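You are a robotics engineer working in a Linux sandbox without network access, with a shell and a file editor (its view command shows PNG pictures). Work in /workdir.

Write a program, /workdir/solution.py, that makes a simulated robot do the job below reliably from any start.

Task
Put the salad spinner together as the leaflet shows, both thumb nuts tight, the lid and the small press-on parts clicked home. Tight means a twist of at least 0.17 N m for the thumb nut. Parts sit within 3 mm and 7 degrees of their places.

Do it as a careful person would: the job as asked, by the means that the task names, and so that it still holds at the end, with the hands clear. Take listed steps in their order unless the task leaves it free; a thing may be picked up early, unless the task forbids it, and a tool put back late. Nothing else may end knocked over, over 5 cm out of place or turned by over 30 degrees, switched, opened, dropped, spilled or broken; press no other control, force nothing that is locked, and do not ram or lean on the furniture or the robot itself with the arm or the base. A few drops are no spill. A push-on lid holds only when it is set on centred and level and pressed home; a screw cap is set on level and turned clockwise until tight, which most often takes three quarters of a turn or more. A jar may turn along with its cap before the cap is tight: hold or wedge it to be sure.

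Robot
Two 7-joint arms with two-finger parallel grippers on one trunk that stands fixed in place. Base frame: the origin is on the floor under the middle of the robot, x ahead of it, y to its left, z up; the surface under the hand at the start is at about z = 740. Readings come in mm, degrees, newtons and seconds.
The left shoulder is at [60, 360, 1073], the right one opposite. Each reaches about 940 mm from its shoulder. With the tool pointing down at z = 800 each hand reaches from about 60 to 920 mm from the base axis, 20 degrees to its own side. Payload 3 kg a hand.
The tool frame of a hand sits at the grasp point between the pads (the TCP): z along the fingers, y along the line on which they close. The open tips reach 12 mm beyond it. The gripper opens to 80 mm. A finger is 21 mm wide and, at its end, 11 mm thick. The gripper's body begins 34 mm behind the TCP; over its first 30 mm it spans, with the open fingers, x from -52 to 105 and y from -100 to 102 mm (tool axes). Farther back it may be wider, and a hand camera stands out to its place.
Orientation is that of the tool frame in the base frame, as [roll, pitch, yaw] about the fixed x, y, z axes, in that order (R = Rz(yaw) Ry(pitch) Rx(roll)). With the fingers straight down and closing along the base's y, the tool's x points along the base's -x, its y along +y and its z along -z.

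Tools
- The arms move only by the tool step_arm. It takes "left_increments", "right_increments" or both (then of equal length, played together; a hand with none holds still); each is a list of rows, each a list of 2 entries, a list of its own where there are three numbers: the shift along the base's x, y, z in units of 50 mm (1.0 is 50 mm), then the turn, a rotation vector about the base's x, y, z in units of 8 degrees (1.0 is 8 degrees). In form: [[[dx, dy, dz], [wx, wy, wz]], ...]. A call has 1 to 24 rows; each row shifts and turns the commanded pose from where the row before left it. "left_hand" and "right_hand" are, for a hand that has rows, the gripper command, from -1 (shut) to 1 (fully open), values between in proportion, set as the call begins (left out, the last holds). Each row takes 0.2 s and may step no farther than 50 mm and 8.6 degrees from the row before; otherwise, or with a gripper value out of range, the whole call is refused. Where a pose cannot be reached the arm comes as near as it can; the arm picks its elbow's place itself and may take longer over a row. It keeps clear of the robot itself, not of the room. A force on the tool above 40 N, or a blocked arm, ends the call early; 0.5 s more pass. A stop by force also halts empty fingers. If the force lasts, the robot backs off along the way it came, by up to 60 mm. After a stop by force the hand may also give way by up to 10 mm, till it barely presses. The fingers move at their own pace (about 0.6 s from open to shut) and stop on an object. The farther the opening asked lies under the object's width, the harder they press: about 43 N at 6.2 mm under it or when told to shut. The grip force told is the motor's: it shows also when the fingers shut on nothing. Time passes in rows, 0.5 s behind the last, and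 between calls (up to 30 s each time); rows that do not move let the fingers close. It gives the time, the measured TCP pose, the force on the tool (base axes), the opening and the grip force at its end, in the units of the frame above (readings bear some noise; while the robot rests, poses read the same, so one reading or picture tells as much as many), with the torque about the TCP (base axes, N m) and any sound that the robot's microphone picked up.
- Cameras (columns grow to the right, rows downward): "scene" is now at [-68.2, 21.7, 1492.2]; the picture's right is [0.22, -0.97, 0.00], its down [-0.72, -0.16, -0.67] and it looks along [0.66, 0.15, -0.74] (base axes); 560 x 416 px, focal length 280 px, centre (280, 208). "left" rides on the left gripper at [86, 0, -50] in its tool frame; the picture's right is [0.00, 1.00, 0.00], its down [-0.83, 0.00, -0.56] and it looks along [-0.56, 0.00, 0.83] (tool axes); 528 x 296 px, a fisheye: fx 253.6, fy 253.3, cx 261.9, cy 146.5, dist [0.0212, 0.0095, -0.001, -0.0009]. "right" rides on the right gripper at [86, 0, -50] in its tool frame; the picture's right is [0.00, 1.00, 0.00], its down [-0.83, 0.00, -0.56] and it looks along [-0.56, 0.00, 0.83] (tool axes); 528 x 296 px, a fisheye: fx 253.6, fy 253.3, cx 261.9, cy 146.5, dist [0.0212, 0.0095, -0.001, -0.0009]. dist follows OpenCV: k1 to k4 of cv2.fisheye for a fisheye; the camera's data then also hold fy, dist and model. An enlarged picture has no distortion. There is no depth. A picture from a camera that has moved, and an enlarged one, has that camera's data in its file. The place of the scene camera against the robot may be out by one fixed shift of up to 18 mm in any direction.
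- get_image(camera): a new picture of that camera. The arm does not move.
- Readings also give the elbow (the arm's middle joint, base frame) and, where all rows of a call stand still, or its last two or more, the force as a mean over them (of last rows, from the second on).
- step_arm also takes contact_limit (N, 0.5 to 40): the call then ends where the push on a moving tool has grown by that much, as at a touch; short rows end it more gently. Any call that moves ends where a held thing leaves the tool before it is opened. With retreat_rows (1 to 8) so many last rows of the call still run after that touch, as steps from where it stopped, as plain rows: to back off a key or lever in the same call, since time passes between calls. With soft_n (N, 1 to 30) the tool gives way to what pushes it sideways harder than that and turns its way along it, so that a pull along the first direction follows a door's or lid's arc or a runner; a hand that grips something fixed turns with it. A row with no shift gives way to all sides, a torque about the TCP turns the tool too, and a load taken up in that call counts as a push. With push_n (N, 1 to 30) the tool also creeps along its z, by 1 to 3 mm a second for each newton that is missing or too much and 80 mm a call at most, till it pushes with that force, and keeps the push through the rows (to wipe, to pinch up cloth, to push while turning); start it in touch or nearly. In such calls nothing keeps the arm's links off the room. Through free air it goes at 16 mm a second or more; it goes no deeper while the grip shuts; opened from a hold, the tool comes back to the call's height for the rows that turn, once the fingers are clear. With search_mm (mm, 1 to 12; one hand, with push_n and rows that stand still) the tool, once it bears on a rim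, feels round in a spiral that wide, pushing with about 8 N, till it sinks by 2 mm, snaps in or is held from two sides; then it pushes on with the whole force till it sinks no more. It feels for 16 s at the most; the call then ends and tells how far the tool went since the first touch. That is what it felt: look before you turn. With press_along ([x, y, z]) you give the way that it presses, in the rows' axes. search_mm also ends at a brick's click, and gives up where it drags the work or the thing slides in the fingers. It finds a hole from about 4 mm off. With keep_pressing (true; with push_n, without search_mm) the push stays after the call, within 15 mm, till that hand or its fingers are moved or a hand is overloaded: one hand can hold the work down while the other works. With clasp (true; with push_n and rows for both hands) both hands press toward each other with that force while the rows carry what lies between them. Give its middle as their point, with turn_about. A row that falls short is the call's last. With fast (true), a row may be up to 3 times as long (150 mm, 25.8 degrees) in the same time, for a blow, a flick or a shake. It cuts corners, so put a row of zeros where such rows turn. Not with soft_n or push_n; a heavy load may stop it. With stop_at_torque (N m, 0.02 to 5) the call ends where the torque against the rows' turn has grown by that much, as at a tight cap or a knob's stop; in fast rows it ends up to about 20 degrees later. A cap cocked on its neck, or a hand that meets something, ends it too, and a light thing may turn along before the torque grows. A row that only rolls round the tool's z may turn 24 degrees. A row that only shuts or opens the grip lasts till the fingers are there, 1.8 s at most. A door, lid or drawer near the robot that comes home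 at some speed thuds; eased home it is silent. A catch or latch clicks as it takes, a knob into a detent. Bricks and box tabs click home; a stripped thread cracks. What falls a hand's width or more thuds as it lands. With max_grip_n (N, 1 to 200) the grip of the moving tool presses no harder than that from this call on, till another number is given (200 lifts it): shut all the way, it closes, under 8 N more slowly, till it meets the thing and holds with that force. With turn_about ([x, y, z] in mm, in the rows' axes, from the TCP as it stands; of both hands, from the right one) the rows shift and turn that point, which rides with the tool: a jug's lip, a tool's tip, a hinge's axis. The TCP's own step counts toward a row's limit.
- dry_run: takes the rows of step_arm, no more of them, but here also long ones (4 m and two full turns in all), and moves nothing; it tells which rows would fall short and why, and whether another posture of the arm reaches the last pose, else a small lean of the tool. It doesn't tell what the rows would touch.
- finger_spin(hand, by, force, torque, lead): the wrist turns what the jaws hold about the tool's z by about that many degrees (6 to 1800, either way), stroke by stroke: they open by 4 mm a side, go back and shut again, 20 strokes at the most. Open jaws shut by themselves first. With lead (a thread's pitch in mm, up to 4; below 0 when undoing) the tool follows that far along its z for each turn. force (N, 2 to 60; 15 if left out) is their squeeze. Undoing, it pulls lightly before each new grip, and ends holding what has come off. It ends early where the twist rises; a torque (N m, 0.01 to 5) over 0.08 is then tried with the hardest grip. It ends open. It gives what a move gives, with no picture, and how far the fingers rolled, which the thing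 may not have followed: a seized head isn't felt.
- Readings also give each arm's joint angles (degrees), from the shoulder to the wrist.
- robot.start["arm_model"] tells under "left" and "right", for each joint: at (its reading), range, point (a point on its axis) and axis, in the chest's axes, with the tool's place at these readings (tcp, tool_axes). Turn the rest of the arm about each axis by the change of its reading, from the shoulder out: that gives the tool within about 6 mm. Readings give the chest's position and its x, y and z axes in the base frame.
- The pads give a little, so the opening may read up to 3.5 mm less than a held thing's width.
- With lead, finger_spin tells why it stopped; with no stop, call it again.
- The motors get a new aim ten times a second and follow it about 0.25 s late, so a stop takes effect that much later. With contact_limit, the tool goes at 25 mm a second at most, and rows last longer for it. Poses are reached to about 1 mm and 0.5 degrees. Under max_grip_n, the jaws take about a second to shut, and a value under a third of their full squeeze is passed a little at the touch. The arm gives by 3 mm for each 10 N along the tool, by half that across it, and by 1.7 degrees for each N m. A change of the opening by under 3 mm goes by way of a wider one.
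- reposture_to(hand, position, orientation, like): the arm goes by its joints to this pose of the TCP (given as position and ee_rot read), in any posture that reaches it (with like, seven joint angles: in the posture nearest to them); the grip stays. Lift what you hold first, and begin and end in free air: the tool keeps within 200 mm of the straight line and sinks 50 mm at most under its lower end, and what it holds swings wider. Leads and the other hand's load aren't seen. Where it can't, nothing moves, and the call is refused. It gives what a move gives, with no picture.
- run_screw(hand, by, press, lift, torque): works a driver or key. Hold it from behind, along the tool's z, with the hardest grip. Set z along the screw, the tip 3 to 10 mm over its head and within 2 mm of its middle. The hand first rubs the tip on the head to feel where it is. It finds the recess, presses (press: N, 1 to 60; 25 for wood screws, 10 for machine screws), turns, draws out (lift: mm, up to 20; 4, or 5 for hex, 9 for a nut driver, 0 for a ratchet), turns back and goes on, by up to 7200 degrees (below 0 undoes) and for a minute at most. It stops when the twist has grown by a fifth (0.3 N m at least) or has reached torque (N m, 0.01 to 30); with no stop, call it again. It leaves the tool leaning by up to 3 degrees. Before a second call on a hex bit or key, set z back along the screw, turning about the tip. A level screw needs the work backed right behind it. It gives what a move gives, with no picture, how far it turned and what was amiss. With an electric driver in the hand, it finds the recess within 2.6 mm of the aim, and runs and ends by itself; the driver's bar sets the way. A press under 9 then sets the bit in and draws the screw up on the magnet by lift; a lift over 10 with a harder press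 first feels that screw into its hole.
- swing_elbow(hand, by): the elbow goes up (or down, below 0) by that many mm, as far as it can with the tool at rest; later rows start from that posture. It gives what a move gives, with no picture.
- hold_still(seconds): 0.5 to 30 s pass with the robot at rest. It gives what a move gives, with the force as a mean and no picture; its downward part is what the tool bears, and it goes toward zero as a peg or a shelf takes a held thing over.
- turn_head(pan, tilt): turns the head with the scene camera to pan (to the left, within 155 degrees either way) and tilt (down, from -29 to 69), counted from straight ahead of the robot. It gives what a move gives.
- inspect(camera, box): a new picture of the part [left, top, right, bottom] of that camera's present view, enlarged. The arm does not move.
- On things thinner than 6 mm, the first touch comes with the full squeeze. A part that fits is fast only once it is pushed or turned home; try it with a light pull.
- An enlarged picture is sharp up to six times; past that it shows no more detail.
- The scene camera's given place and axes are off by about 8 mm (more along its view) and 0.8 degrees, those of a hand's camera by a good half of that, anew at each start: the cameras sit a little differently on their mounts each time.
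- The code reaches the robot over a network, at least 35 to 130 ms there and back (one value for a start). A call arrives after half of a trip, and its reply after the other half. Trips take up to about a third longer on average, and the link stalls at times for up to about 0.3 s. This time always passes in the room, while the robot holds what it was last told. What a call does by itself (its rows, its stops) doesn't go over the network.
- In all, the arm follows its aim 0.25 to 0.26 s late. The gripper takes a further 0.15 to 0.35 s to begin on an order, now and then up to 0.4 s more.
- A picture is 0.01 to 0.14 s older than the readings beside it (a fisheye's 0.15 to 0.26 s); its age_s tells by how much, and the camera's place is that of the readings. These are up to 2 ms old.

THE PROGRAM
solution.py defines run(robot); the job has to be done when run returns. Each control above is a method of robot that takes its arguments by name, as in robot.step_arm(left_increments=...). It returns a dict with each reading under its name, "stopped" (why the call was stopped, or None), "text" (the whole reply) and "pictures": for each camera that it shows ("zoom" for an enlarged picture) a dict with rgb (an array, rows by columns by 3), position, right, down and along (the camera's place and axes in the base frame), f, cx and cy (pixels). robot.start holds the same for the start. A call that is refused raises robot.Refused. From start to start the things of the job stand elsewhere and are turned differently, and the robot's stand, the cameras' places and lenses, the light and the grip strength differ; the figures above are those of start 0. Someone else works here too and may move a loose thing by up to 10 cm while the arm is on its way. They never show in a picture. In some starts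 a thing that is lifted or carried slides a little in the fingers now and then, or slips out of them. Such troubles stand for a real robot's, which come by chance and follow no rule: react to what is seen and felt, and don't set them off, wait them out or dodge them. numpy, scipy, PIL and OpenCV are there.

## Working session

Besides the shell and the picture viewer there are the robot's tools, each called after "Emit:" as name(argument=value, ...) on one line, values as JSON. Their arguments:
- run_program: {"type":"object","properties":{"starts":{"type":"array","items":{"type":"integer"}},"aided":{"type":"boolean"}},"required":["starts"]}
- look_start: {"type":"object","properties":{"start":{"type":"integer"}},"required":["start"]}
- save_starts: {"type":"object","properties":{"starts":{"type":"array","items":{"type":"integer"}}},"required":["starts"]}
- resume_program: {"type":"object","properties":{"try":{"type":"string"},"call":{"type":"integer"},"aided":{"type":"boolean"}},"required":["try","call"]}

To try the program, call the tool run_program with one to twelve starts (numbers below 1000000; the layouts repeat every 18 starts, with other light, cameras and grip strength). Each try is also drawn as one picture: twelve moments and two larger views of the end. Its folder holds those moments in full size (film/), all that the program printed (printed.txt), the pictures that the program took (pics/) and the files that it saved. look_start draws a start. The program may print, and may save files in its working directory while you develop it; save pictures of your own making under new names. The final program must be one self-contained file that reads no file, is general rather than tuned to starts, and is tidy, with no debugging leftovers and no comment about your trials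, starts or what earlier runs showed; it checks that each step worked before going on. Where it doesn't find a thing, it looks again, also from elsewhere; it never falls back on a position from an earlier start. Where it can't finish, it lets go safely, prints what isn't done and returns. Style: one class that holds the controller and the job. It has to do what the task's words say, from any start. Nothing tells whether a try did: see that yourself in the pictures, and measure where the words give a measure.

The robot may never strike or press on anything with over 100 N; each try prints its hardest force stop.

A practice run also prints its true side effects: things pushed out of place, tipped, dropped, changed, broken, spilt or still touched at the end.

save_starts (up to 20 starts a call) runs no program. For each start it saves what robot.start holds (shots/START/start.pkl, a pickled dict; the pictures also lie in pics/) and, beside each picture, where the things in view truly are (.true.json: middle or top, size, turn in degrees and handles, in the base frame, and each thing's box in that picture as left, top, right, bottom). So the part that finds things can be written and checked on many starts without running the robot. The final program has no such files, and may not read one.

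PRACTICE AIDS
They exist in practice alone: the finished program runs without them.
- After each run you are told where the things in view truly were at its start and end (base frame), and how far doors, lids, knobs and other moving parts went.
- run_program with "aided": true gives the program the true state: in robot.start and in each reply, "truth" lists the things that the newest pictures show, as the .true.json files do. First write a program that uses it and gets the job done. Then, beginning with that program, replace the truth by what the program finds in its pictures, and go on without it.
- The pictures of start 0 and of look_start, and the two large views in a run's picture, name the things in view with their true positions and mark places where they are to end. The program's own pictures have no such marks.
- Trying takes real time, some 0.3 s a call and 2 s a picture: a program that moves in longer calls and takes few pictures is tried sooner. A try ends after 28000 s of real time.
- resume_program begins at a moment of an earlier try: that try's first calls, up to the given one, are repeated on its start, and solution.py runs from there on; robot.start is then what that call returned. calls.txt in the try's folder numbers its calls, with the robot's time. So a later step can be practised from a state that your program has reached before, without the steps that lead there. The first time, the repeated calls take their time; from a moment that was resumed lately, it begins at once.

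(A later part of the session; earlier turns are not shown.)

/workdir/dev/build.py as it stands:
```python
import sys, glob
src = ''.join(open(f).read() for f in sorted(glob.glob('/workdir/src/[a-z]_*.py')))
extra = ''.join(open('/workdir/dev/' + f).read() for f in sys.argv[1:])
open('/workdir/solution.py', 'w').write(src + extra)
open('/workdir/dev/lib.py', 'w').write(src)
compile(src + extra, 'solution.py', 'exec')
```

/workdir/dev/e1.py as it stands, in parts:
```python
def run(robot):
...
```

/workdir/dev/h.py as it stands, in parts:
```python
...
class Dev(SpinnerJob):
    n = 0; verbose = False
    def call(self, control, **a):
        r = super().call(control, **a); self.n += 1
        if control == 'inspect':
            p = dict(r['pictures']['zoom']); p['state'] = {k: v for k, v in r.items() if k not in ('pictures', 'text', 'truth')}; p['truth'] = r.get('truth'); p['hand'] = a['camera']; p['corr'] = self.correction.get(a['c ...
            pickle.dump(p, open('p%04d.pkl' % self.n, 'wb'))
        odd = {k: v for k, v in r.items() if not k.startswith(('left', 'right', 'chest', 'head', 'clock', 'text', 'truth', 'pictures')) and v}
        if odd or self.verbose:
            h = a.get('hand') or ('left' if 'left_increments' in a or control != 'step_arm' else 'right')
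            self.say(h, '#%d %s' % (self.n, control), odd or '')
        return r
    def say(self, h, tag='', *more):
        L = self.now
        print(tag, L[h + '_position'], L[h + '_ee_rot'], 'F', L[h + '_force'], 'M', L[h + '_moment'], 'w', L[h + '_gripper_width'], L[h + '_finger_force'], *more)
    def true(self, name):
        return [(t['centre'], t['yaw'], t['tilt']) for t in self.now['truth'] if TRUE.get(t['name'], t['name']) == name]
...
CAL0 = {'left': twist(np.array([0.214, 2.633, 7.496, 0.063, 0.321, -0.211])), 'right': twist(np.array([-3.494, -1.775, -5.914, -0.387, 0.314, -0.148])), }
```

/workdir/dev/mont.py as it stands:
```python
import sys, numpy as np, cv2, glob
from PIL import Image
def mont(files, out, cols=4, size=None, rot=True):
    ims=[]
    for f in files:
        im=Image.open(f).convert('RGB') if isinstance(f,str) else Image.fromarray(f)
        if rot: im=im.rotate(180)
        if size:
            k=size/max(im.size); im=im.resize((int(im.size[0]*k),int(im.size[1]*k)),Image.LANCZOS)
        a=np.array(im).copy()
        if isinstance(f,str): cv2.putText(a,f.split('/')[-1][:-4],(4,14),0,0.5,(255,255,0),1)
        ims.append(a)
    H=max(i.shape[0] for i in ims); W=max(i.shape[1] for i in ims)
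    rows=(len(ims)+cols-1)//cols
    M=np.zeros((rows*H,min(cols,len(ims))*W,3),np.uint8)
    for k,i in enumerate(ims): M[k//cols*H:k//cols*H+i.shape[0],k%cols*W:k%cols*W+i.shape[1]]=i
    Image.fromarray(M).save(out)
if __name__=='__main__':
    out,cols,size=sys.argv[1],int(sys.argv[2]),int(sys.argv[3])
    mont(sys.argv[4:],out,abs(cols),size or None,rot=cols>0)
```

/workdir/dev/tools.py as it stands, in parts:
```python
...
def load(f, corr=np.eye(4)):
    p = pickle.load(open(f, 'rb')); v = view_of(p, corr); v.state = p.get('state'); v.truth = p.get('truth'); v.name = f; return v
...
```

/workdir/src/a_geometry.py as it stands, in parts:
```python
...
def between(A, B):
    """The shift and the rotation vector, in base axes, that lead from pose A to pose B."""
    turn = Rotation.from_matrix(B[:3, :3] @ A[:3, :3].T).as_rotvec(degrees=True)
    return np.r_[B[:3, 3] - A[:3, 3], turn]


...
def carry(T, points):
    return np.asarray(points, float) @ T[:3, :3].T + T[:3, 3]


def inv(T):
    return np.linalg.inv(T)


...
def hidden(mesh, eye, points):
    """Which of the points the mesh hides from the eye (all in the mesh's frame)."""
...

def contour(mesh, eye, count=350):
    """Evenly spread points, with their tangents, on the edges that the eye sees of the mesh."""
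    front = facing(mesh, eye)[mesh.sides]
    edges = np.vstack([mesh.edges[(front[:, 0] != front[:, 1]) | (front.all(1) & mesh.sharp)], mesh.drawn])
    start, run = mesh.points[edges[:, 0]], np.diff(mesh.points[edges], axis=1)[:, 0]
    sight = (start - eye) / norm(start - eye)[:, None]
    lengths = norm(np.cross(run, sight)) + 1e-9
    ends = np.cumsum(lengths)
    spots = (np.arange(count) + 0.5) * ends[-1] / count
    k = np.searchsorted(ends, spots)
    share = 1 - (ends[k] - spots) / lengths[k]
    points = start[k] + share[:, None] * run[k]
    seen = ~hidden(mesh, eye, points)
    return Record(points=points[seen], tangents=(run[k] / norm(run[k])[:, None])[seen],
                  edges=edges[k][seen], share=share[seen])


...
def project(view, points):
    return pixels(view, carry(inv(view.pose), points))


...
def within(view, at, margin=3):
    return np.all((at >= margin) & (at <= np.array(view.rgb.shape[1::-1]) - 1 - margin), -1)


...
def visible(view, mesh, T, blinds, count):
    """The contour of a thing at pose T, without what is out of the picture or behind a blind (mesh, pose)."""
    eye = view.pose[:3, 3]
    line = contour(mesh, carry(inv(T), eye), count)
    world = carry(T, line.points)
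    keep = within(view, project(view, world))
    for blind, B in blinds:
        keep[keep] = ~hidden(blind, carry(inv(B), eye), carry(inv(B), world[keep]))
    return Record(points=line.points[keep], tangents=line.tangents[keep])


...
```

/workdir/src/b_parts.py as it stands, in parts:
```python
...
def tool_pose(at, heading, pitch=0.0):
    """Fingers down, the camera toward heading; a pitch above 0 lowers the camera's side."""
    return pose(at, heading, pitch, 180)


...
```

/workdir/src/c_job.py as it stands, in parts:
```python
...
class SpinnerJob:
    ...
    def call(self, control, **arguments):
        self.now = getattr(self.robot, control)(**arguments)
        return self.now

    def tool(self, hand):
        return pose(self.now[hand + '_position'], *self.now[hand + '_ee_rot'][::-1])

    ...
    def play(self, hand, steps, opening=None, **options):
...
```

Emit:
run_program(starts=[0])

```text
start 0: the program crashed; ended at 4 s after 3 calls; force stops 0; side effects: none; picture: runs/007_start0/film.png
truly, at the start (base frame, mm): spinner bowl middle [566.0, 288.0, 790.0], turned 83.0 degrees; pivot bush middle [653.0, -65.0, 752.0], turned -131.0 degrees; spinner basket middle [757.0, 531.0, 792.0], turned -91.0 degrees; small gear middle [623.0, -221.0, 745.0], turned -13.0 degrees; idler gear middle [601.0, 114.0, 745.0], turned 67.0 degrees; large gear middle [660.0, 6.0, 768.0], turned -90.0 degrees; gear cover middle [745.0, -64.0, 758.0], turned -90.0 degrees; spinner crank middle [523.0, -245.0, 753.0], turned 53.0 degrees; spinner lid middle [541.0, 525.0, 778.0], turned 3.0 degrees; thumb nut middle [725.0, 136.0, 747.0], turned -64.0 degrees; thumb nut middle [483.0, 96.0, 747.0], turned 175.0 degrees; brake button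 middle [821.0, -114.0, 751.0], turned 180.0 degrees; drain stopper middle [478.0, 144.0, 751.0], turned 56.0 degrees; axle cap middle [455.0, -128.0, 746.0], turned 134.0 degrees; spinner grip middle [846.0, 8.0, 750.0], turned 94.0 degrees; gear tray middle [645.0, -64.0, 749.0], turned -90.0 degrees
truly, at the end (base frame, mm): spinner bowl middle [566.0, 288.0, 790.0], turned 83.0 degrees; pivot bush middle [653.0, -65.0, 752.0], turned -131.0 degrees; spinner basket middle [757.0, 531.0, 792.0], turned -91.0 degrees; small gear middle [623.0, -221.0, 745.0], turned -13.0 degrees; idler gear middle [601.0, 114.0, 745.0], turned 67.0 degrees; large gear middle [660.0, 6.0, 768.0], turned -90.0 degrees; gear cover middle [745.0, -64.0, 758.0], turned -90.0 degrees; spinner crank middle [523.0, -245.0, 753.0], turned 53.0 degrees; spinner lid middle [541.0, 525.0, 778.0], turned 3.0 degrees; thumb nut middle [725.0, 136.0, 747.0], turned -64.0 degrees; thumb nut middle [483.0, 96.0, 747.0], turned 175.0 degrees; brake button middle [821.0, -114.0, 751.0], turned 180.0 degrees; drain stopper middle [478.0, 144.0, 751.0], turned 56.0 degrees; axle cap middle [455.0, -128.0, 746.0], turned 134.0 degrees; spinner grip middle [846.0, 8.0, 750.0], turned 94.0 degrees; red napkin middle [616.0, -596.0, 762.0]
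bowl [562.3  289.33 740.    83.     0.     0.  ] 0.6552384032531127 41
Traceback (most recent call last):
  File "solution.py", line 555, in run
    j.go(h, tool_pose((*B[:2, 3], 815), 150), rest=2)
    ~~~~^^^^^^^^^^^^^^^^^^^^^^^^^^^^^^^^^^^^^^^^^^^^^
  File "solution.py", line 484, in go
    for T in (self.tool(hand), goal):
              ~~~~~~~~~^^^^^^
  File "solution.py", line 468, in tool
    return pose(self.now[hand + '_position'], *self.now[hand + '_ee_rot'][::-1])
                ~~~~~~~~^^^^^^^^^^^^^^^^^^^^
KeyError: 'left_position'
```

```bash
cd /workdir; python3 - <<'EOF'
import re
s = open('src/a_geometry.py').read()
s = s.replace('''def contour(mesh, eye, count=350):
    """Evenly spread points, with their tangents, on the edges that the eye sees of the mesh."""''', '''def contour(mesh, eye, count, wanted=lambda points: np.ones(len(points), bool)):
    """Evenly spread points, with their tangents, on the wanted edges that the eye sees of the mesh."""''')
s = s.replace('''    spots = (np.arange(count) + 0.5) * ends[-1] / count
    k = np.searchsorted(ends, spots)
    share = 1 - (ends[k] - spots) / lengths[k]
    points = start[k] + share[:, None] * run[k]
    seen = ~hidden(mesh, eye, points)
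''', '''    spots = (np.arange(8 * count) + 0.5) * ends[-1] / (8 * count)
    k = np.searchsorted(ends, spots)
    share = 1 - (ends[k] - spots) / lengths[k]
    points = start[k] + share[:, None] * run[k]
    seen = np.flatnonzero(wanted(points))
    seen = seen[::max(1, round(len(seen) / count))]
    seen = seen[~hidden(mesh, eye, points[seen])]
''')
s = s.replace('''    line = contour(mesh, carry(inv(T), eye), count)
    world = carry(T, line.points)
    keep = within(view, project(view, world))
''', '''    line = contour(mesh, carry(inv(T), eye), count, lambda points: within(view, project(view, carry(T, points))))
    world, keep = carry(T, line.points), np.ones(len(line.points), bool)
''')
open('src/a_geometry.py', 'w').write(s)
s = open('src/c_job.py').read()
s = s.replace('''        self.now = getattr(self.robot, control)(**arguments)
        return self.now''', '''        reply = getattr(self.robot, control)(**arguments)
        self.now = {**self.now, **reply}
        return reply''')
open('src/c_job.py', 'w').write(s)
s = open('dev/h.py').read()
s = s.replace("for k, v in r.items() if k not in ('pictures', 'text', 'truth')}", "for k, v in self.now.items() if k not in ('pictures', 'text', 'truth', 'arm_model')}")
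open('dev/h.py', 'w').write(s)
EOF
python3 dev/build.py h.py e1.py
```

```text
(no output)
```

Emit:
run_program(starts=[0], aided=true)

```text
start 0: the program ran to its end; ended at 31 s after 26 calls; force stops 0; side effects: spinner bush is still touched; picture: runs/008_start0/film.png
truly, at the start (base frame, mm): spinner bowl middle [566.0, 288.0, 790.0], turned 83.0 degrees; pivot bush middle [653.0, -65.0, 752.0], turned -131.0 degrees; spinner basket middle [757.0, 531.0, 792.0], turned -91.0 degrees; small gear middle [623.0, -221.0, 745.0], turned -13.0 degrees; idler gear middle [601.0, 114.0, 745.0], turned 67.0 degrees; large gear middle [660.0, 6.0, 768.0], turned -90.0 degrees; gear cover middle [745.0, -64.0, 758.0], turned -90.0 degrees; spinner crank middle [523.0, -245.0, 753.0], turned 53.0 degrees; spinner lid middle [541.0, 525.0, 778.0], turned 3.0 degrees; thumb nut middle [725.0, 136.0, 747.0], turned -64.0 degrees; thumb nut middle [483.0, 96.0, 747.0], turned 175.0 degrees; brake button middle [821.0, -114.0, 751.0], turned 180.0 degrees; drain stopper middle [478.0, 144.0, 751.0], turned 56.0 degrees; axle cap middle [455.0, -128.0, 746.0], turned 134.0 degrees; spinner grip middle [846.0, 8.0, 750.0], turned 94.0 degrees; gear tray middle [645.0, -64.0, 749.0], turned -90.0 degrees
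truly, at the end (base frame, mm): spinner bowl middle [566.0, 288.0, 790.0], turned 82.0 degrees; pivot bush middle [561.0, 291.0, 815.0], turned -131.0 degrees; spinner basket middle [757.0, 531.0, 792.0], turned -91.0 degrees; small gear middle [623.0, -221.0, 745.0], turned -13.0 degrees; idler gear middle [601.0, 114.0, 745.0], turned 67.0 degrees; large gear middle [660.0, 6.0, 768.0], turned -90.0 degrees; gear cover middle [745.0, -64.0, 758.0], turned -90.0 degrees; spinner crank middle [523.0, -245.0, 753.0], turned 53.0 degrees; spinner lid middle [541.0, 525.0, 778.0], turned 3.0 degrees; thumb nut middle [725.0, 136.0, 747.0], turned -64.0 degrees; thumb nut middle [483.0, 96.0, 747.0], turned 175.0 degrees; brake button middle [821.0, -114.0, 751.0], turned 180.0 degrees; drain stopper middle [478.0, 144.0, 751.0], turned 56.0 degrees; axle cap middle [455.0, -128.0, 746.0], turned 134.0 degrees; spinner grip middle [846.0, 8.0, 750.0], turned 94.0 degrees; red napkin middle [616.0, -596.0, 762.0]
3] M [0.01, 0.0, -0.05] w 30.2 0.0 {'stopped': "stopped in row 7 (left hand): the force on the tool changed by as much as was asked; the commanded pose now lies on the row's line, as far along as the tool got", 'stopped in row 7 (left hand)': "the force on the tool changed by as much as was asked; the commanded pose now lies on the row's line, as far along as the tool got"}
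#6 step_arm [563.1, 288.9, 886.8] [-179.7, 0.1, 149.6] F [0.5, -0.2, -0.4] M [-0.01, 0.02, -0.02] w 30.2 0.1 
bush [653.42 -64.7  744.     0.     0.     0.  ] 0.864564539060942 400
#11 step_arm [654.1, -65.4, 768.8] [179.9, -0.2, 149.8] F [-0.2, 0.1, -0.3] M [0.01, -0.01, 0.02] w 30.2 0.1 
#12 step_arm [653.8, -64.0, 767.2] [179.9, -0.1, 149.8] F [0.1, 0.0, -0.5] M [-0.02, 0.0, 0.02] w 30.2 0.0 
#13 step_arm [653.1, -65.3, 767.3] [179.9, -0.1, 150.3] F [-0.8, 0.3, -0.4] M [-0.01, -0.01, 0.02] w 30.2 0.1 
#14 step_arm [653.6, -63.7, 765.9] [-179.7, 0.2, 150.3] F [0.7, 0.6, 0.5] M [0.01, 0.01, -0.02] w 30.2 0.0 
#15 step_arm [654.3, -65.3, 767.8] [179.9, -0.1, 149.8] F [-0.1, -0.7, -0.4] M [0.04, 0.01, -0.01] w 30.2 0.0 
#16 step_arm [653.1, -64.8, 767.4] [179.9, -0.1, 149.8] F [0.3, 0.2, -0.6] M [-0.03, 0.0, -0.03] w 30.2 0.1 
#17 step_arm [653.4, -64.6, 767.0] [-179.8, 0.1, 150.2] F [0.3, -0.2, 0.1] M [0.02, 0.03, -0.04] w 30.2 0.1 
#18 inspect [653.4, -64.6, 767.0] [-179.8, 0.1, 150.2] F [0.3, -0.2, 0.1] M [0.02, 0.03, -0.04] w 30.2 0.1 
#19 step_arm [653.9, -64.5, 767.2] [-179.8, 0.1, 150.1] F [1.2, 0.5, 0.1] M [-0.01, -0.02, -0.04] w 14.8 11.9 
#20 hold_still [653.9, -64.5, 767.2] [-179.8, 0.1, 150.1] F [-0.6, 0.5, 0.7] M [-0.02, -0.02, 0.0] w 14.8 12.0 
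#21 inspect [653.9, -64.5, 767.2] [-179.8, 0.1, 150.1] F [-0.6, 0.5, 0.7] M [-0.02, -0.02, 0.0] w 14.8 12.0 
#22 step_arm [653.5, -64.0, 895.2] [-179.8, 0.0, 150.1] F [-0.1, -0.2, 0.2] M [0.04, 0.04, 0.0] w 14.8 12.3 
#23 step_arm [562.6, 287.9, 900.8] [179.9, 0.1, 150.0] F [-0.7, 0.2, 0.5] M [0.0, -0.01, 0.01] w 14.8 13.2 
#24 step_arm [562.0, 290.8, 830.3] [179.9, 0.1, 150.0] F [0.8, 0.3, -0.3] M [0.02, 0.03, 0.0] w 14.8 13.1 
#25 inspect [562.0, 290.8, 830.3] [179.9, 0.1, 150.0] F [0.8, 0.3, -0.3] M [0.02, 0.03, 0.0] w 14.8 13.1 
bowl [561.84 288.87 740.    83.     0.     0.  ] 0.5543358710865446 341
#26 inspect [562.0, 290.8, 830.3] [179.9, 0.1, 150.0] F [0.8, 0.3, -0.3] M [0.02, 0.03, 0.0] w 14.8 13.1 
held [   0.36   -0.33   23.2   150.1     0.01 -179.78] [   0.39    0.35   22.8   150.1     0.84 -179.85] 0.7606026010158973 274
```

```bash
cd /workdir; head -c 700 runs/008_start0/printed.txt; cat > dev/pm.py <<'EOF'
import sys, pickle, glob
from mont import mont
import numpy as np, cv2
from PIL import Image
run = glob.glob('/workdir/runs/%03d_*' % int(sys.argv[1]))[0]
cols, size = int(sys.argv[2]), int(sys.argv[3])
fs = [f for a in sys.argv[4:] for f in ([run + '/p%04d.pkl' % int(a)] if '-' not in a else [g for g in sorted(glob.glob(run + '/p????.pkl')) if int(a.split('-')[0]) <= int(g[-8:-4]) <= int(a.split('-')[1])])] or sorted(glob.glob(run + '/p????.pkl'))
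ims = []
for f in fs:
    im = cv2.resize(np.ascontiguousarray(pickle.load(open(f, 'rb'))['rgb'][::-1, ::-1]), (size, size), interpolation=cv2.INTER_AREA)
    cv2.putText(im, f[-8:-4], (3, 14), 0, .5, (255, 255, 0), 1); ims.append(im)
mont(ims, '/workdir/v/m.png', cols, rot=False)
EOF
python3 dev/pm.py 8 6 330
```

```text
bowl [562.34 289.45 740.    83.     0.     0.  ] 0.6530889778101785 330
#5 step_arm [564.6, 290.1, 806.4] [-179.8, 0.0, 149.6] F [0.4, 0.2, 0.3] M [0.01, 0.0, -0.05] w 30.2 0.0 {'stopped': "stopped in row 7 (left hand): the force on the tool changed by as much as was asked; the commanded pose now lies on the row's line, as far along as the tool got", 'stopped in row 7 (left hand)': "the force on the tool changed by as much as was asked; the commanded pose now lies on the row's line, as far along as the tool got"}
#6 step_arm [563.1, 288.9, 886.8] [-179.7, 0.1, 149.6] F [0.5, -0.2, -0.4] M [-0.01, 0.02, -0.02] w 30.2 0.1 
bush [653.42 -64.7  744.     0.     0.     0.  ] 0.864564539060942 400
```

View /workdir/v/m.png

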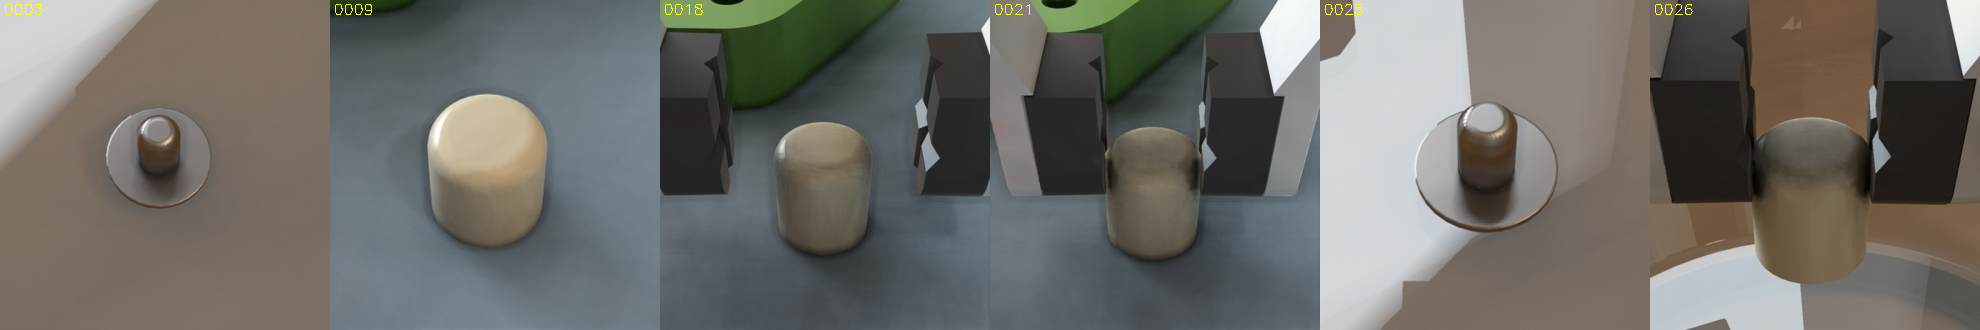

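```bash
cd /workdir; cat > dev/e2.py <<'EOF'
def run(robot):
    j = Dev(robot) ; j.correction = CAL0; h = 'left'
    G = tool_pose((562, 289, 830), 150)
    for d in ([0, 0, 6, 0, 0, 0], [2, 2, 6, 1, 1, 1], [0.7, 0.7, 3, 0.3, 0.3, 0.3]):
        d = np.array(d, float); print('d', d)
        for k in range(5):
            e = between(j.tool(h), G) * (k > 0)
            j.play(h, [d + e, np.zeros(6), -d]); print(between(G, j.tool(h)))
    print('tiny')
    for k in range(8):
        j.play(h, [[0.15 * (1 if k < 4 else -1), 0, 0, 0, 0, 0]]); print(between(G, j.tool(h)))
EOF
python3 - <<'EOF'
s = open('/workdir/dev/h.py').read()
s = s.replace("    n = 0; verbose = False\n", """    n = 0; verbose = False
    def __init__(self, robot):
        if 'left' not in robot.start.get('pictures', {}) or 'left_position' not in robot.start:
            st = dict(robot.hold_still(seconds=0.5)); st['pictures'] = {h: robot.get_image(camera=h)['pictures'][h] for h in ('left', 'right')}
            robot.start = st
        super().__init__(robot)
""")
s = s.replace("'truth', 'pictures')) and v}", "'truth', 'pictures', 'stopped in')) and v}\n        if odd.get('stopped'): odd['stopped'] = odd['stopped'].split(';')[0]")
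open('/workdir/dev/h.py', 'w').write(s)
EOF
python3 dev/build.py h.py e2.py
```

```text
(no output)
```

Emit:
resume_program(try="008_start0", call=26, aided=true)

```text
start 0: the program ran to its end; ended at 55 s after 26 calls; force stops 0; side effects: spinner bush is still touched; picture: runs/009_start0/film.png
truly, at the start (base frame, mm): spinner bowl middle [566.0, 288.0, 790.0], turned 83.0 degrees; pivot bush middle [653.0, -65.0, 752.0], turned -131.0 degrees; spinner basket middle [757.0, 531.0, 792.0], turned -91.0 degrees; small gear middle [623.0, -221.0, 745.0], turned -13.0 degrees; idler gear middle [601.0, 114.0, 745.0], turned 67.0 degrees; large gear middle [660.0, 6.0, 768.0], turned -90.0 degrees; gear cover middle [745.0, -64.0, 758.0], turned -90.0 degrees; spinner crank middle [523.0, -245.0, 753.0], turned 53.0 degrees; spinner lid middle [541.0, 525.0, 778.0], turned 3.0 degrees; thumb nut middle [725.0, 136.0, 747.0], turned -64.0 degrees; thumb nut middle [483.0, 96.0, 747.0], turned 175.0 degrees; brake button middle [821.0, -114.0, 751.0], turned 180.0 degrees; drain stopper middle [478.0, 144.0, 751.0], turned 56.0 degrees; axle cap middle [455.0, -128.0, 746.0], turned 134.0 degrees; spinner grip middle [846.0, 8.0, 750.0], turned 94.0 degrees; gear tray middle [645.0, -64.0, 749.0], turned -90.0 degrees
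truly, at the end (base frame, mm): spinner bowl middle [566.0, 288.0, 790.0], turned 83.0 degrees; pivot bush middle [562.0, 290.0, 815.0], turned -130.0 degrees; spinner basket middle [757.0, 531.0, 792.0], turned -91.0 degrees; small gear middle [623.0, -221.0, 745.0], turned -13.0 degrees; idler gear middle [601.0, 114.0, 745.0], turned 67.0 degrees; large gear middle [660.0, 6.0, 768.0], turned -90.0 degrees; gear cover middle [745.0, -64.0, 758.0], turned -90.0 degrees; spinner crank middle [523.0, -245.0, 753.0], turned 53.0 degrees; spinner lid middle [541.0, 525.0, 778.0], turned 3.0 degrees; thumb nut middle [725.0, 136.0, 747.0], turned -64.0 degrees; thumb nut middle [483.0, 96.0, 747.0], turned 175.0 degrees; brake button middle [821.0, -114.0, 751.0], turned 180.0 degrees; drain stopper middle [478.0, 144.0, 751.0], turned 56.0 degrees; axle cap middle [455.0, -128.0, 746.0], turned 134.0 degrees; spinner grip middle [846.0, 8.0, 750.0], turned 94.0 degrees; red napkin middle [616.0, -596.0, 762.0]
d [0. 0. 6. 0. 0. 0.]
[-0.7   1.6   0.7   0.12 -0.19  0.  ]
[ 0.1  -1.    0.    0.01  0.22  0.  ]
[ 0.2   1.2  -0.8  -0.24 -0.21 -0.  ]
[-0.7  -0.7   0.5   0.27  0.07 -0.  ]
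[ 0.9   0.   -0.2  -0.19 -0.12 -0.  ]
d [2. 2. 6. 1. 1. 1.]
[ 1.3   1.   -0.1  -0.27 -0.07 -0.  ]
[ 0.2  -0.8  -0.4   0.22 -0.01 -0.  ]
[-0.4  -0.3   0.   -0.14 -0.04 -0.  ]
[-1.3   0.7   0.3  -0.17  0.1   0.1 ]
[ 1.5  -0.2   0.3   0.19  0.12 -0.  ]
d [0.7 0.7 3.  0.3 0.3 0.3]
[ 1.3  -0.5  -0.5   0.46  0.2   0.1 ]
[-0.6  -0.1   0.1  -0.45  0.03 -0.3 ]
[ 0.8  -0.4   0.5   0.19  0.12  0.2 ]
[-0.4  -0.6   0.1   0.25 -0.37 -0.3 ]
[ 0.4   1.3   0.1  -0.43  0.25  0.5 ]
tiny
[ 0.4   1.3   0.2  -0.35  0.2   0.4 ]
[ 0.4   1.2   0.2  -0.35  0.2   0.4 ]
[ 0.5   0.4   0.3  -0.35  0.2   0.4 ]
[ 0.5   0.4   0.2  -0.35  0.2   0.4 ]
[ 0.5   0.4   0.3  -0.35  0.2   0.4 ]
[ 0.5   0.4   0.3  -0.35  0.2   0.4 ]
[ 0.5   0.4   0.3  -0.35  0.2   0.4 ]
[ 0.3   1.4   0.2  -0.35  0.2   0.4 ]
```

```bash
cd /workdir && ls && wc -l src/*.py dev/*.py && cat src/a_geometry.py
```

```text
dev
pics
runs
shots
solution.py
src
start0
v
  316 src/a_geometry.py
  132 src/b_parts.py
   78 src/c_job.py
   69 dev/base.py
    6 dev/build.py
   30 dev/e1.py
   11 dev/e2.py
   29 dev/h.py
  526 dev/lib.py
   20 dev/mont.py
   12 dev/pm.py
   10 dev/t1.py
   30 dev/t2.py
   23 dev/t3.py
   30 dev/t4.py
   36 dev/t5.py
   48 dev/tools.py
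 1406 total
from types import SimpleNamespace as Record

import cv2
import numpy as np
from scipy import ndimage
from scipy.spatial import ConvexHull
from scipy.spatial.transform import Rotation

UP = np.array([0.0, 0.0, 1.0])


# ---------------------------------------------------------------- poses (4 x 4, mm and degrees)

def pose(xyz=(0, 0, 0), yaw=0.0, pitch=0.0, roll=0.0):
    T = np.eye(4)
    T[:3, :3] = Rotation.from_euler('xyz', [roll, pitch, yaw], degrees=True).as_matrix()
    T[:3, 3] = xyz
    return T


def twist(six):
    """The pose of a shift and a rotation vector."""
    T = pose(six[:3])
    T[:3, :3] = Rotation.from_rotvec(six[3:], degrees=True).as_matrix()
    return T


def between(A, B):
    """The shift and the rotation vector, in base axes, that lead from pose A to pose B."""
    turn = Rotation.from_matrix(B[:3, :3] @ A[:3, :3].T).as_rotvec(degrees=True)
    return np.r_[B[:3, 3] - A[:3, 3], turn]


def stepped(T, six):
    """T shifted, and turned about its own origin, in base axes."""
    out = T.copy()
    out[:3, :3] = twist(six)[:3, :3] @ T[:3, :3]
    out[:3, 3] += six[:3]
    return out


def raised(T, by):
    return pose((0, 0, by)) @ T


def carry(T, points):
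    return np.asarray(points, float) @ T[:3, :3].T + T[:3, 3]


def inv(T):
    return np.linalg.inv(T)


def norm(v):
    return np.linalg.norm(v, axis=-1)


def bearing(v):
    return np.degrees(np.arctan2(v[1], v[0]))


def yaw_of(T):
    return bearing(T[:3, 0])


def lean_of(T):
    return np.degrees(np.arccos(np.clip(T[2, 2], -1, 1)))


def wrap(angle, period=360.0):
    return (angle + period / 2) % period - period / 2


def polar(radius, angle, z=0.0):
    return np.array([radius * np.cos(np.radians(angle)), radius * np.sin(np.radians(angle)), z])


# ---------------------------------------------------------------- shapes

def circle(radius, z=0.0, at=(0, 0), n=32):
    a = np.arange(n) * 2 * np.pi / n
    return np.c_[at[0] + radius * np.cos(a), at[1] + radius * np.sin(a), np.full(n, float(z))]


def slab(length, width, z):
    return np.array([[1, -1, 0], [1, 1, 0], [-1, 1, 0], [-1, -1, 0]]) * [length / 2, width / 2, 0] + z * UP


def lathe(profile, at=(0, 0), n=32):
    return [circle(r, z, at, n) for r, z in profile]


def hull(discs, z):
    """The outline round some discs (x, y, radius)."""
    points = np.vstack([circle(r, z, (x, y), 48) for x, y, r in discs])
    return points[ConvexHull(points[:, :2]).vertices]


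def teeth(count, root, tip, thickness, z, phase=0.0):
    flank = [(root, -thickness / 2), ((root + tip) / 2, -thickness / 2), (tip, -thickness / 8)]
    tooth = np.array([(x, y, z) for x, y in flank + [(x, -y) for x, y in flank[::-1]]])
    return np.vstack([carry(pose(yaw=phase + 360 * k / count), tooth) for k in range(count)])


def shape(solids, marks=()):
    """A mesh from solids (stacks of anticlockwise rings, from the foot up) and outlines drawn on them."""
    points, faces = [], []
    for rings in solids:
        n, first = len(rings[0]), len(points)
        points += [*np.vstack(rings), rings[0].mean(0), rings[-1].mean(0)]
        foot, top, last = len(points) - 2, len(points) - 1, first + (len(rings) - 1) * n
        for i in range(n):
            j = (i + 1) % n
            faces += [(foot, first + j, first + i), (top, last + i, last + j)]
            for a in range(first, last, n):
                faces += [(a + i, a + j, a + n + j), (a + i, a + n + j, a + n + i)]
    owner = {(f[k], f[(k + 1) % 3]): i for i, f in enumerate(faces) for k in range(3)}
    edges = [e for e in owner if e[0] < e[1]]
    sides = np.array([(owner[a, b], owner[b, a]) for a, b in edges])
    drawn = []
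    for ring in marks:
        drawn += [(len(points) + i, len(points) + (i + 1) % len(ring)) for i in range(len(ring))]
        points += list(ring)
    points, faces = np.array(points), np.array(faces)
    normals = np.cross(*(points[faces[:, k]] - points[faces[:, 0]] for k in (1, 2)))
    normals /= norm(normals)[:, None] + 1e-12
    sharp = np.sum(normals[sides[:, 0]] * normals[sides[:, 1]], 1) < 0.45
    return Record(points=points, faces=faces, normals=normals, edges=np.array(edges), sides=sides,
                  sharp=sharp, drawn=np.array(drawn, int).reshape(-1, 2))


def facing(mesh, eye):
    return np.sum(mesh.normals * (eye - mesh.points[mesh.faces[:, 0]]), 1) > 1e-6


def hidden(mesh, eye, points):
    """Which of the points the mesh hides from the eye (all in the mesh's frame)."""
    corners = mesh.points[mesh.faces[facing(mesh, eye)]] - eye
    if not len(corners) or not len(points):
        return np.zeros(len(points), bool)
    shares = np.linalg.inv(corners.transpose(2, 0, 1).swapaxes(0, 1)).astype(np.float32)
    rays = (points - eye).T.astype(np.float32)
    a, b, c = (shares[:, k] @ rays for k in range(3))
    return ((a > 0) & (b > 0) & (c > 0) & (a + b + c > 1.004)).any(0)


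def contour(mesh, eye, count, wanted=lambda points: np.ones(len(points), bool)):
    """Evenly spread points, with their tangents, on the wanted edges that the eye sees of the mesh."""
    front = facing(mesh, eye)[mesh.sides]
    edges = np.vstack([mesh.edges[(front[:, 0] != front[:, 1]) | (front.all(1) & mesh.sharp)], mesh.drawn])
    start, run = mesh.points[edges[:, 0]], np.diff(mesh.points[edges], axis=1)[:, 0]
    sight = (start - eye) / norm(start - eye)[:, None]
    lengths = norm(np.cross(run, sight)) + 1e-9
    ends = np.cumsum(lengths)
    spots = (np.arange(8 * count) + 0.5) * ends[-1] / (8 * count)
    k = np.searchsorted(ends, spots)
    share = 1 - (ends[k] - spots) / lengths[k]
    points = start[k] + share[:, None] * run[k]
    seen = np.flatnonzero(wanted(points))
    seen = seen[::max(1, round(len(seen) / count))]
    seen = seen[~hidden(mesh, eye, points[seen])]
    return Record(points=points[seen], tangents=(run[k] / norm(run[k])[:, None])[seen],
                  edges=edges[k][seen], share=share[seen])


# ---------------------------------------------------------------- pictures

def view_of(picture, correction):
    """A picture with its camera's corrected pose."""
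    given = np.eye(4)
    axes = np.c_[picture['right'], picture['down'], picture['along']]
    given[:3, :3], given[:3, 3] = Rotation.from_matrix(axes).as_matrix(), picture['position']
    rgb = np.asarray(picture['rgb'])
    return Record(rgb=rgb, tone=cv2.GaussianBlur(np.log(rgb.astype(np.float32) + 20), (0, 0), 0.8),
                  given=given, pose=given @ correction, dist=picture.get('dist'),
                  f=np.array([picture['f'], picture.get('fy', picture['f'])]),
                  centre=np.array([picture['cx'], picture['cy']]) - 0.5)


def pixels(view, local):
    """The pixels of points given in the camera's frame."""
    if view.dist is None:
        return view.centre + view.f * local[..., :2] / np.maximum(local[..., 2:], 1e-3)
    off = norm(local[..., :2]) + 1e-9
    angle = np.arctan2(off, local[..., 2])
    angle = angle * (1 + sum(k * np.minimum(angle, 1.4) ** (2 * i + 2) for i, k in enumerate(view.dist)))
    return view.centre + view.f * local[..., :2] * (angle / off)[..., None]


def project(view, points):
    return pixels(view, carry(inv(view.pose), points))


def on_level(view, pixel, z):
    """Where the ray through a pixel of an enlarged picture meets the level z."""
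    flat = (np.asarray(pixel, float) - view.centre) / view.f
    ray = np.concatenate([flat, np.ones_like(flat[..., :1])], -1) @ view.pose[:3, :3].T
    return view.pose[:3, 3] + ray * ((z - view.pose[2, 3]) / ray[..., 2:])


def sample(image, at):
    return cv2.remap(image, at.astype(np.float32), None, cv2.INTER_LINEAR, borderMode=cv2.BORDER_REPLICATE)


def within(view, at, margin=3):
    return np.all((at >= margin) & (at <= np.array(view.rgb.shape[1::-1]) - 1 - margin), -1)


def traced(view, T, line):
    """The pixels and the picture's normals of a contour of a thing at pose T."""
    at = project(view, carry(T, line.points))
    along = project(view, carry(T, line.points + 0.05 * line.tangents)) - at
    along /= norm(along)[:, None] + 1e-12
    return at, along[:, ::-1] * [1, -1]


def edges_near(view, at, normals, reach):
    """For each pixel: how far along its normal the likeliest edge lies, and how clear it is (0 to 1)."""
    steps = np.arange(-reach - 2, reach + 2.1, 0.5)
    line = at[:, None] + steps[:, None] * normals[:, None]
    aside = normals[:, None, ::-1] * [1, -1]
    tone = sum(sample(view.tone, line + s * aside) for s in (-1.5, 0, 1.5)) / 3
    slope = norm(tone[:, 2:] - tone[:, :-2])
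    before, here, after = slope[:, :-2], slope[:, 1:-1], slope[:, 2:]
    peaks = np.where((here >= before) & (here > after), here, 0)
    clear = peaks ** 2 / (peaks ** 2 + 0.04 ** 2)
    best = np.argmax(clear * peaks ** 0.3 * np.exp(-0.7 * (steps[2:-2] / reach) ** 2), 1)
    b, h, a = (v[np.arange(len(at)), best] for v in (before, here, after))
    fraction = np.clip(0.5 * (b - a) / np.minimum(b - 2 * h + a, -1e-9), -0.5, 0.5)
    return steps[2:-2][best] + 0.5 * fraction, clear[np.arange(len(at)), best]


# ---------------------------------------------------------------- fitting shapes to pictures

def visible(view, mesh, T, blinds, count):
    """The contour of a thing at pose T, without what is out of the picture or behind a blind (mesh, pose)."""
    eye = view.pose[:3, 3]
    line = contour(mesh, carry(inv(T), eye), count, lambda points: within(view, project(view, carry(T, points))))
    world, keep = carry(T, line.points), np.ones(len(line.points), bool)
    for blind, B in blinds:
        keep[keep] = ~hidden(blind, carry(inv(B), eye), carry(inv(B), world[keep]))
    return Record(points=line.points[keep], tangents=line.tangents[keep])


def fit(views, mesh, T, spread, blinds=(), reaches=(9, 5, 3, 2), count=400, mount_spread=None):
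    """Move a thing's pose until its contours lie on the pictures' edges.

    spread tells how far each coordinate of the pose (shift and turn, in base axes) may be off.
    With mount_spread the camera's correction is found too. The score is the share of the contour
    that lies on an edge.
    """
    spread = np.r_[spread, mount_spread if mount_spread is not None else np.zeros(6)]
    free = np.flatnonzero(spread)
    stiffness = 1 / spread[free] ** 2
    x, score, seen = np.zeros(12), 0.0, 0
    for reach in reaches:
        here, marks = stepped(T, x[:6]), []
        for view in views:
            moved = Record(**{**vars(view), 'pose': view.pose @ twist(x[6:])})
            line = visible(moved, mesh, here, blinds, count)
            if len(line.points):
                at, normals = traced(moved, here, line)
                off, clear = edges_near(moved, at, normals, reach)
                marks.append((view, line.points, at + off[:, None] * normals, normals, clear))
        seen = sum(len(m[1]) for m in marks)
        if seen < 20:
            return Record(pose=T, mount=np.eye(4), score=0.0, seen=seen)

        def misses(y):
            thing, mount = stepped(T, y[:6]), twist(y[6:])
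            return np.concatenate([np.sum((pixels(v, carry(inv(v.pose @ mount) @ thing, p)) - goal) * n, 1)
                                   for v, p, goal, n, _ in marks])

        clear, miss = np.concatenate([m[4] for m in marks]), misses(x)
        slopes = np.stack([(misses(x + 1e-3 * np.eye(12)[k]) - miss) / 1e-3 for k in free], 1)
        step = np.zeros(len(free))
        for width in (1, 1, 0.6, 0.4, 0.3, 0.25, 0.25, 0.25):
            weight = 0.2 * clear / (1 + ((miss + slopes @ step) / (width * reach + 0.3)) ** 2) ** 2
            step = np.linalg.solve(slopes.T @ (slopes * weight[:, None]) + np.diag(stiffness),
                                   -slopes.T @ (weight * miss) - stiffness * x[free])
        x[free] += step
        score = float(np.mean(clear * np.exp(-((miss + slopes @ step) / 1.3) ** 2)))
    return Record(pose=stepped(T, x[:6]), mount=twist(x[6:]), score=score, seen=seen)


def edge_directions(view):
    """For each pixel on an edge, twice the edge's direction as a vector."""
    gx, gy = (cv2.Sobel(view.tone, cv2.CV_32F, *d) / 8 for d in ((1, 0), (0, 1)))
    field = np.dstack([np.sum(gx * gx - gy * gy, 2), np.sum(2 * gx * gy, 2)])
    return field / (norm(field)[..., None] + 0.04 ** 2)


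def locate(view, mesh, guesses, radius, spread, blinds=(), axes=((1, 0, 0), (0, 1, 0)), keep=4):
    """The best fit of a thing that lies within radius (mm, along two axes) of one of the guessed poses."""
    scale = view.f[0] / norm(guesses[0][:3, 3] - view.pose[:3, 3])
    step = max(radius / 14, 2 / scale)
    field = cv2.GaussianBlur(edge_directions(view), (0, 0), 0.6 * step * scale)
    span = np.arange(-radius, radius + step / 2, step)
    shifts = np.array([(a, b) for a in span for b in span if np.hypot(a, b) <= radius + step]) @ np.array(axes)
    ranked = []
    for T in guesses:
        line = visible(view, mesh, T, blinds, 200)
        if len(line.points) < 15:
            continue
        nx, ny = traced(view, T, line)[1].T
        at = project(view, carry(T, line.points) + shifts[:, None])
        match = np.sum(sample(field, at) * np.c_[nx * nx - ny * ny, 2 * nx * ny], 2) * within(view, at)
        match = match.mean(1)
        for _ in range(1 + keep // len(guesses)):
            k = np.argmax(match)
            ranked.append((match[k], pose(shifts[k]) @ T))
            match[norm(shifts - shifts[k]) < 2.5 * step] = -1
    ranked.sort(key=lambda r: -r[0])
    first = max(5, min(16, int(1.2 * step * scale) + 2))
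    fits = [fit([view], mesh, T, spread, blinds, (first, 6, 4, 2)) for _, T in ranked[:keep]]
    return max(fits, key=lambda f: f.score, default=Record(pose=guesses[0], score=0.0, seen=0))
```

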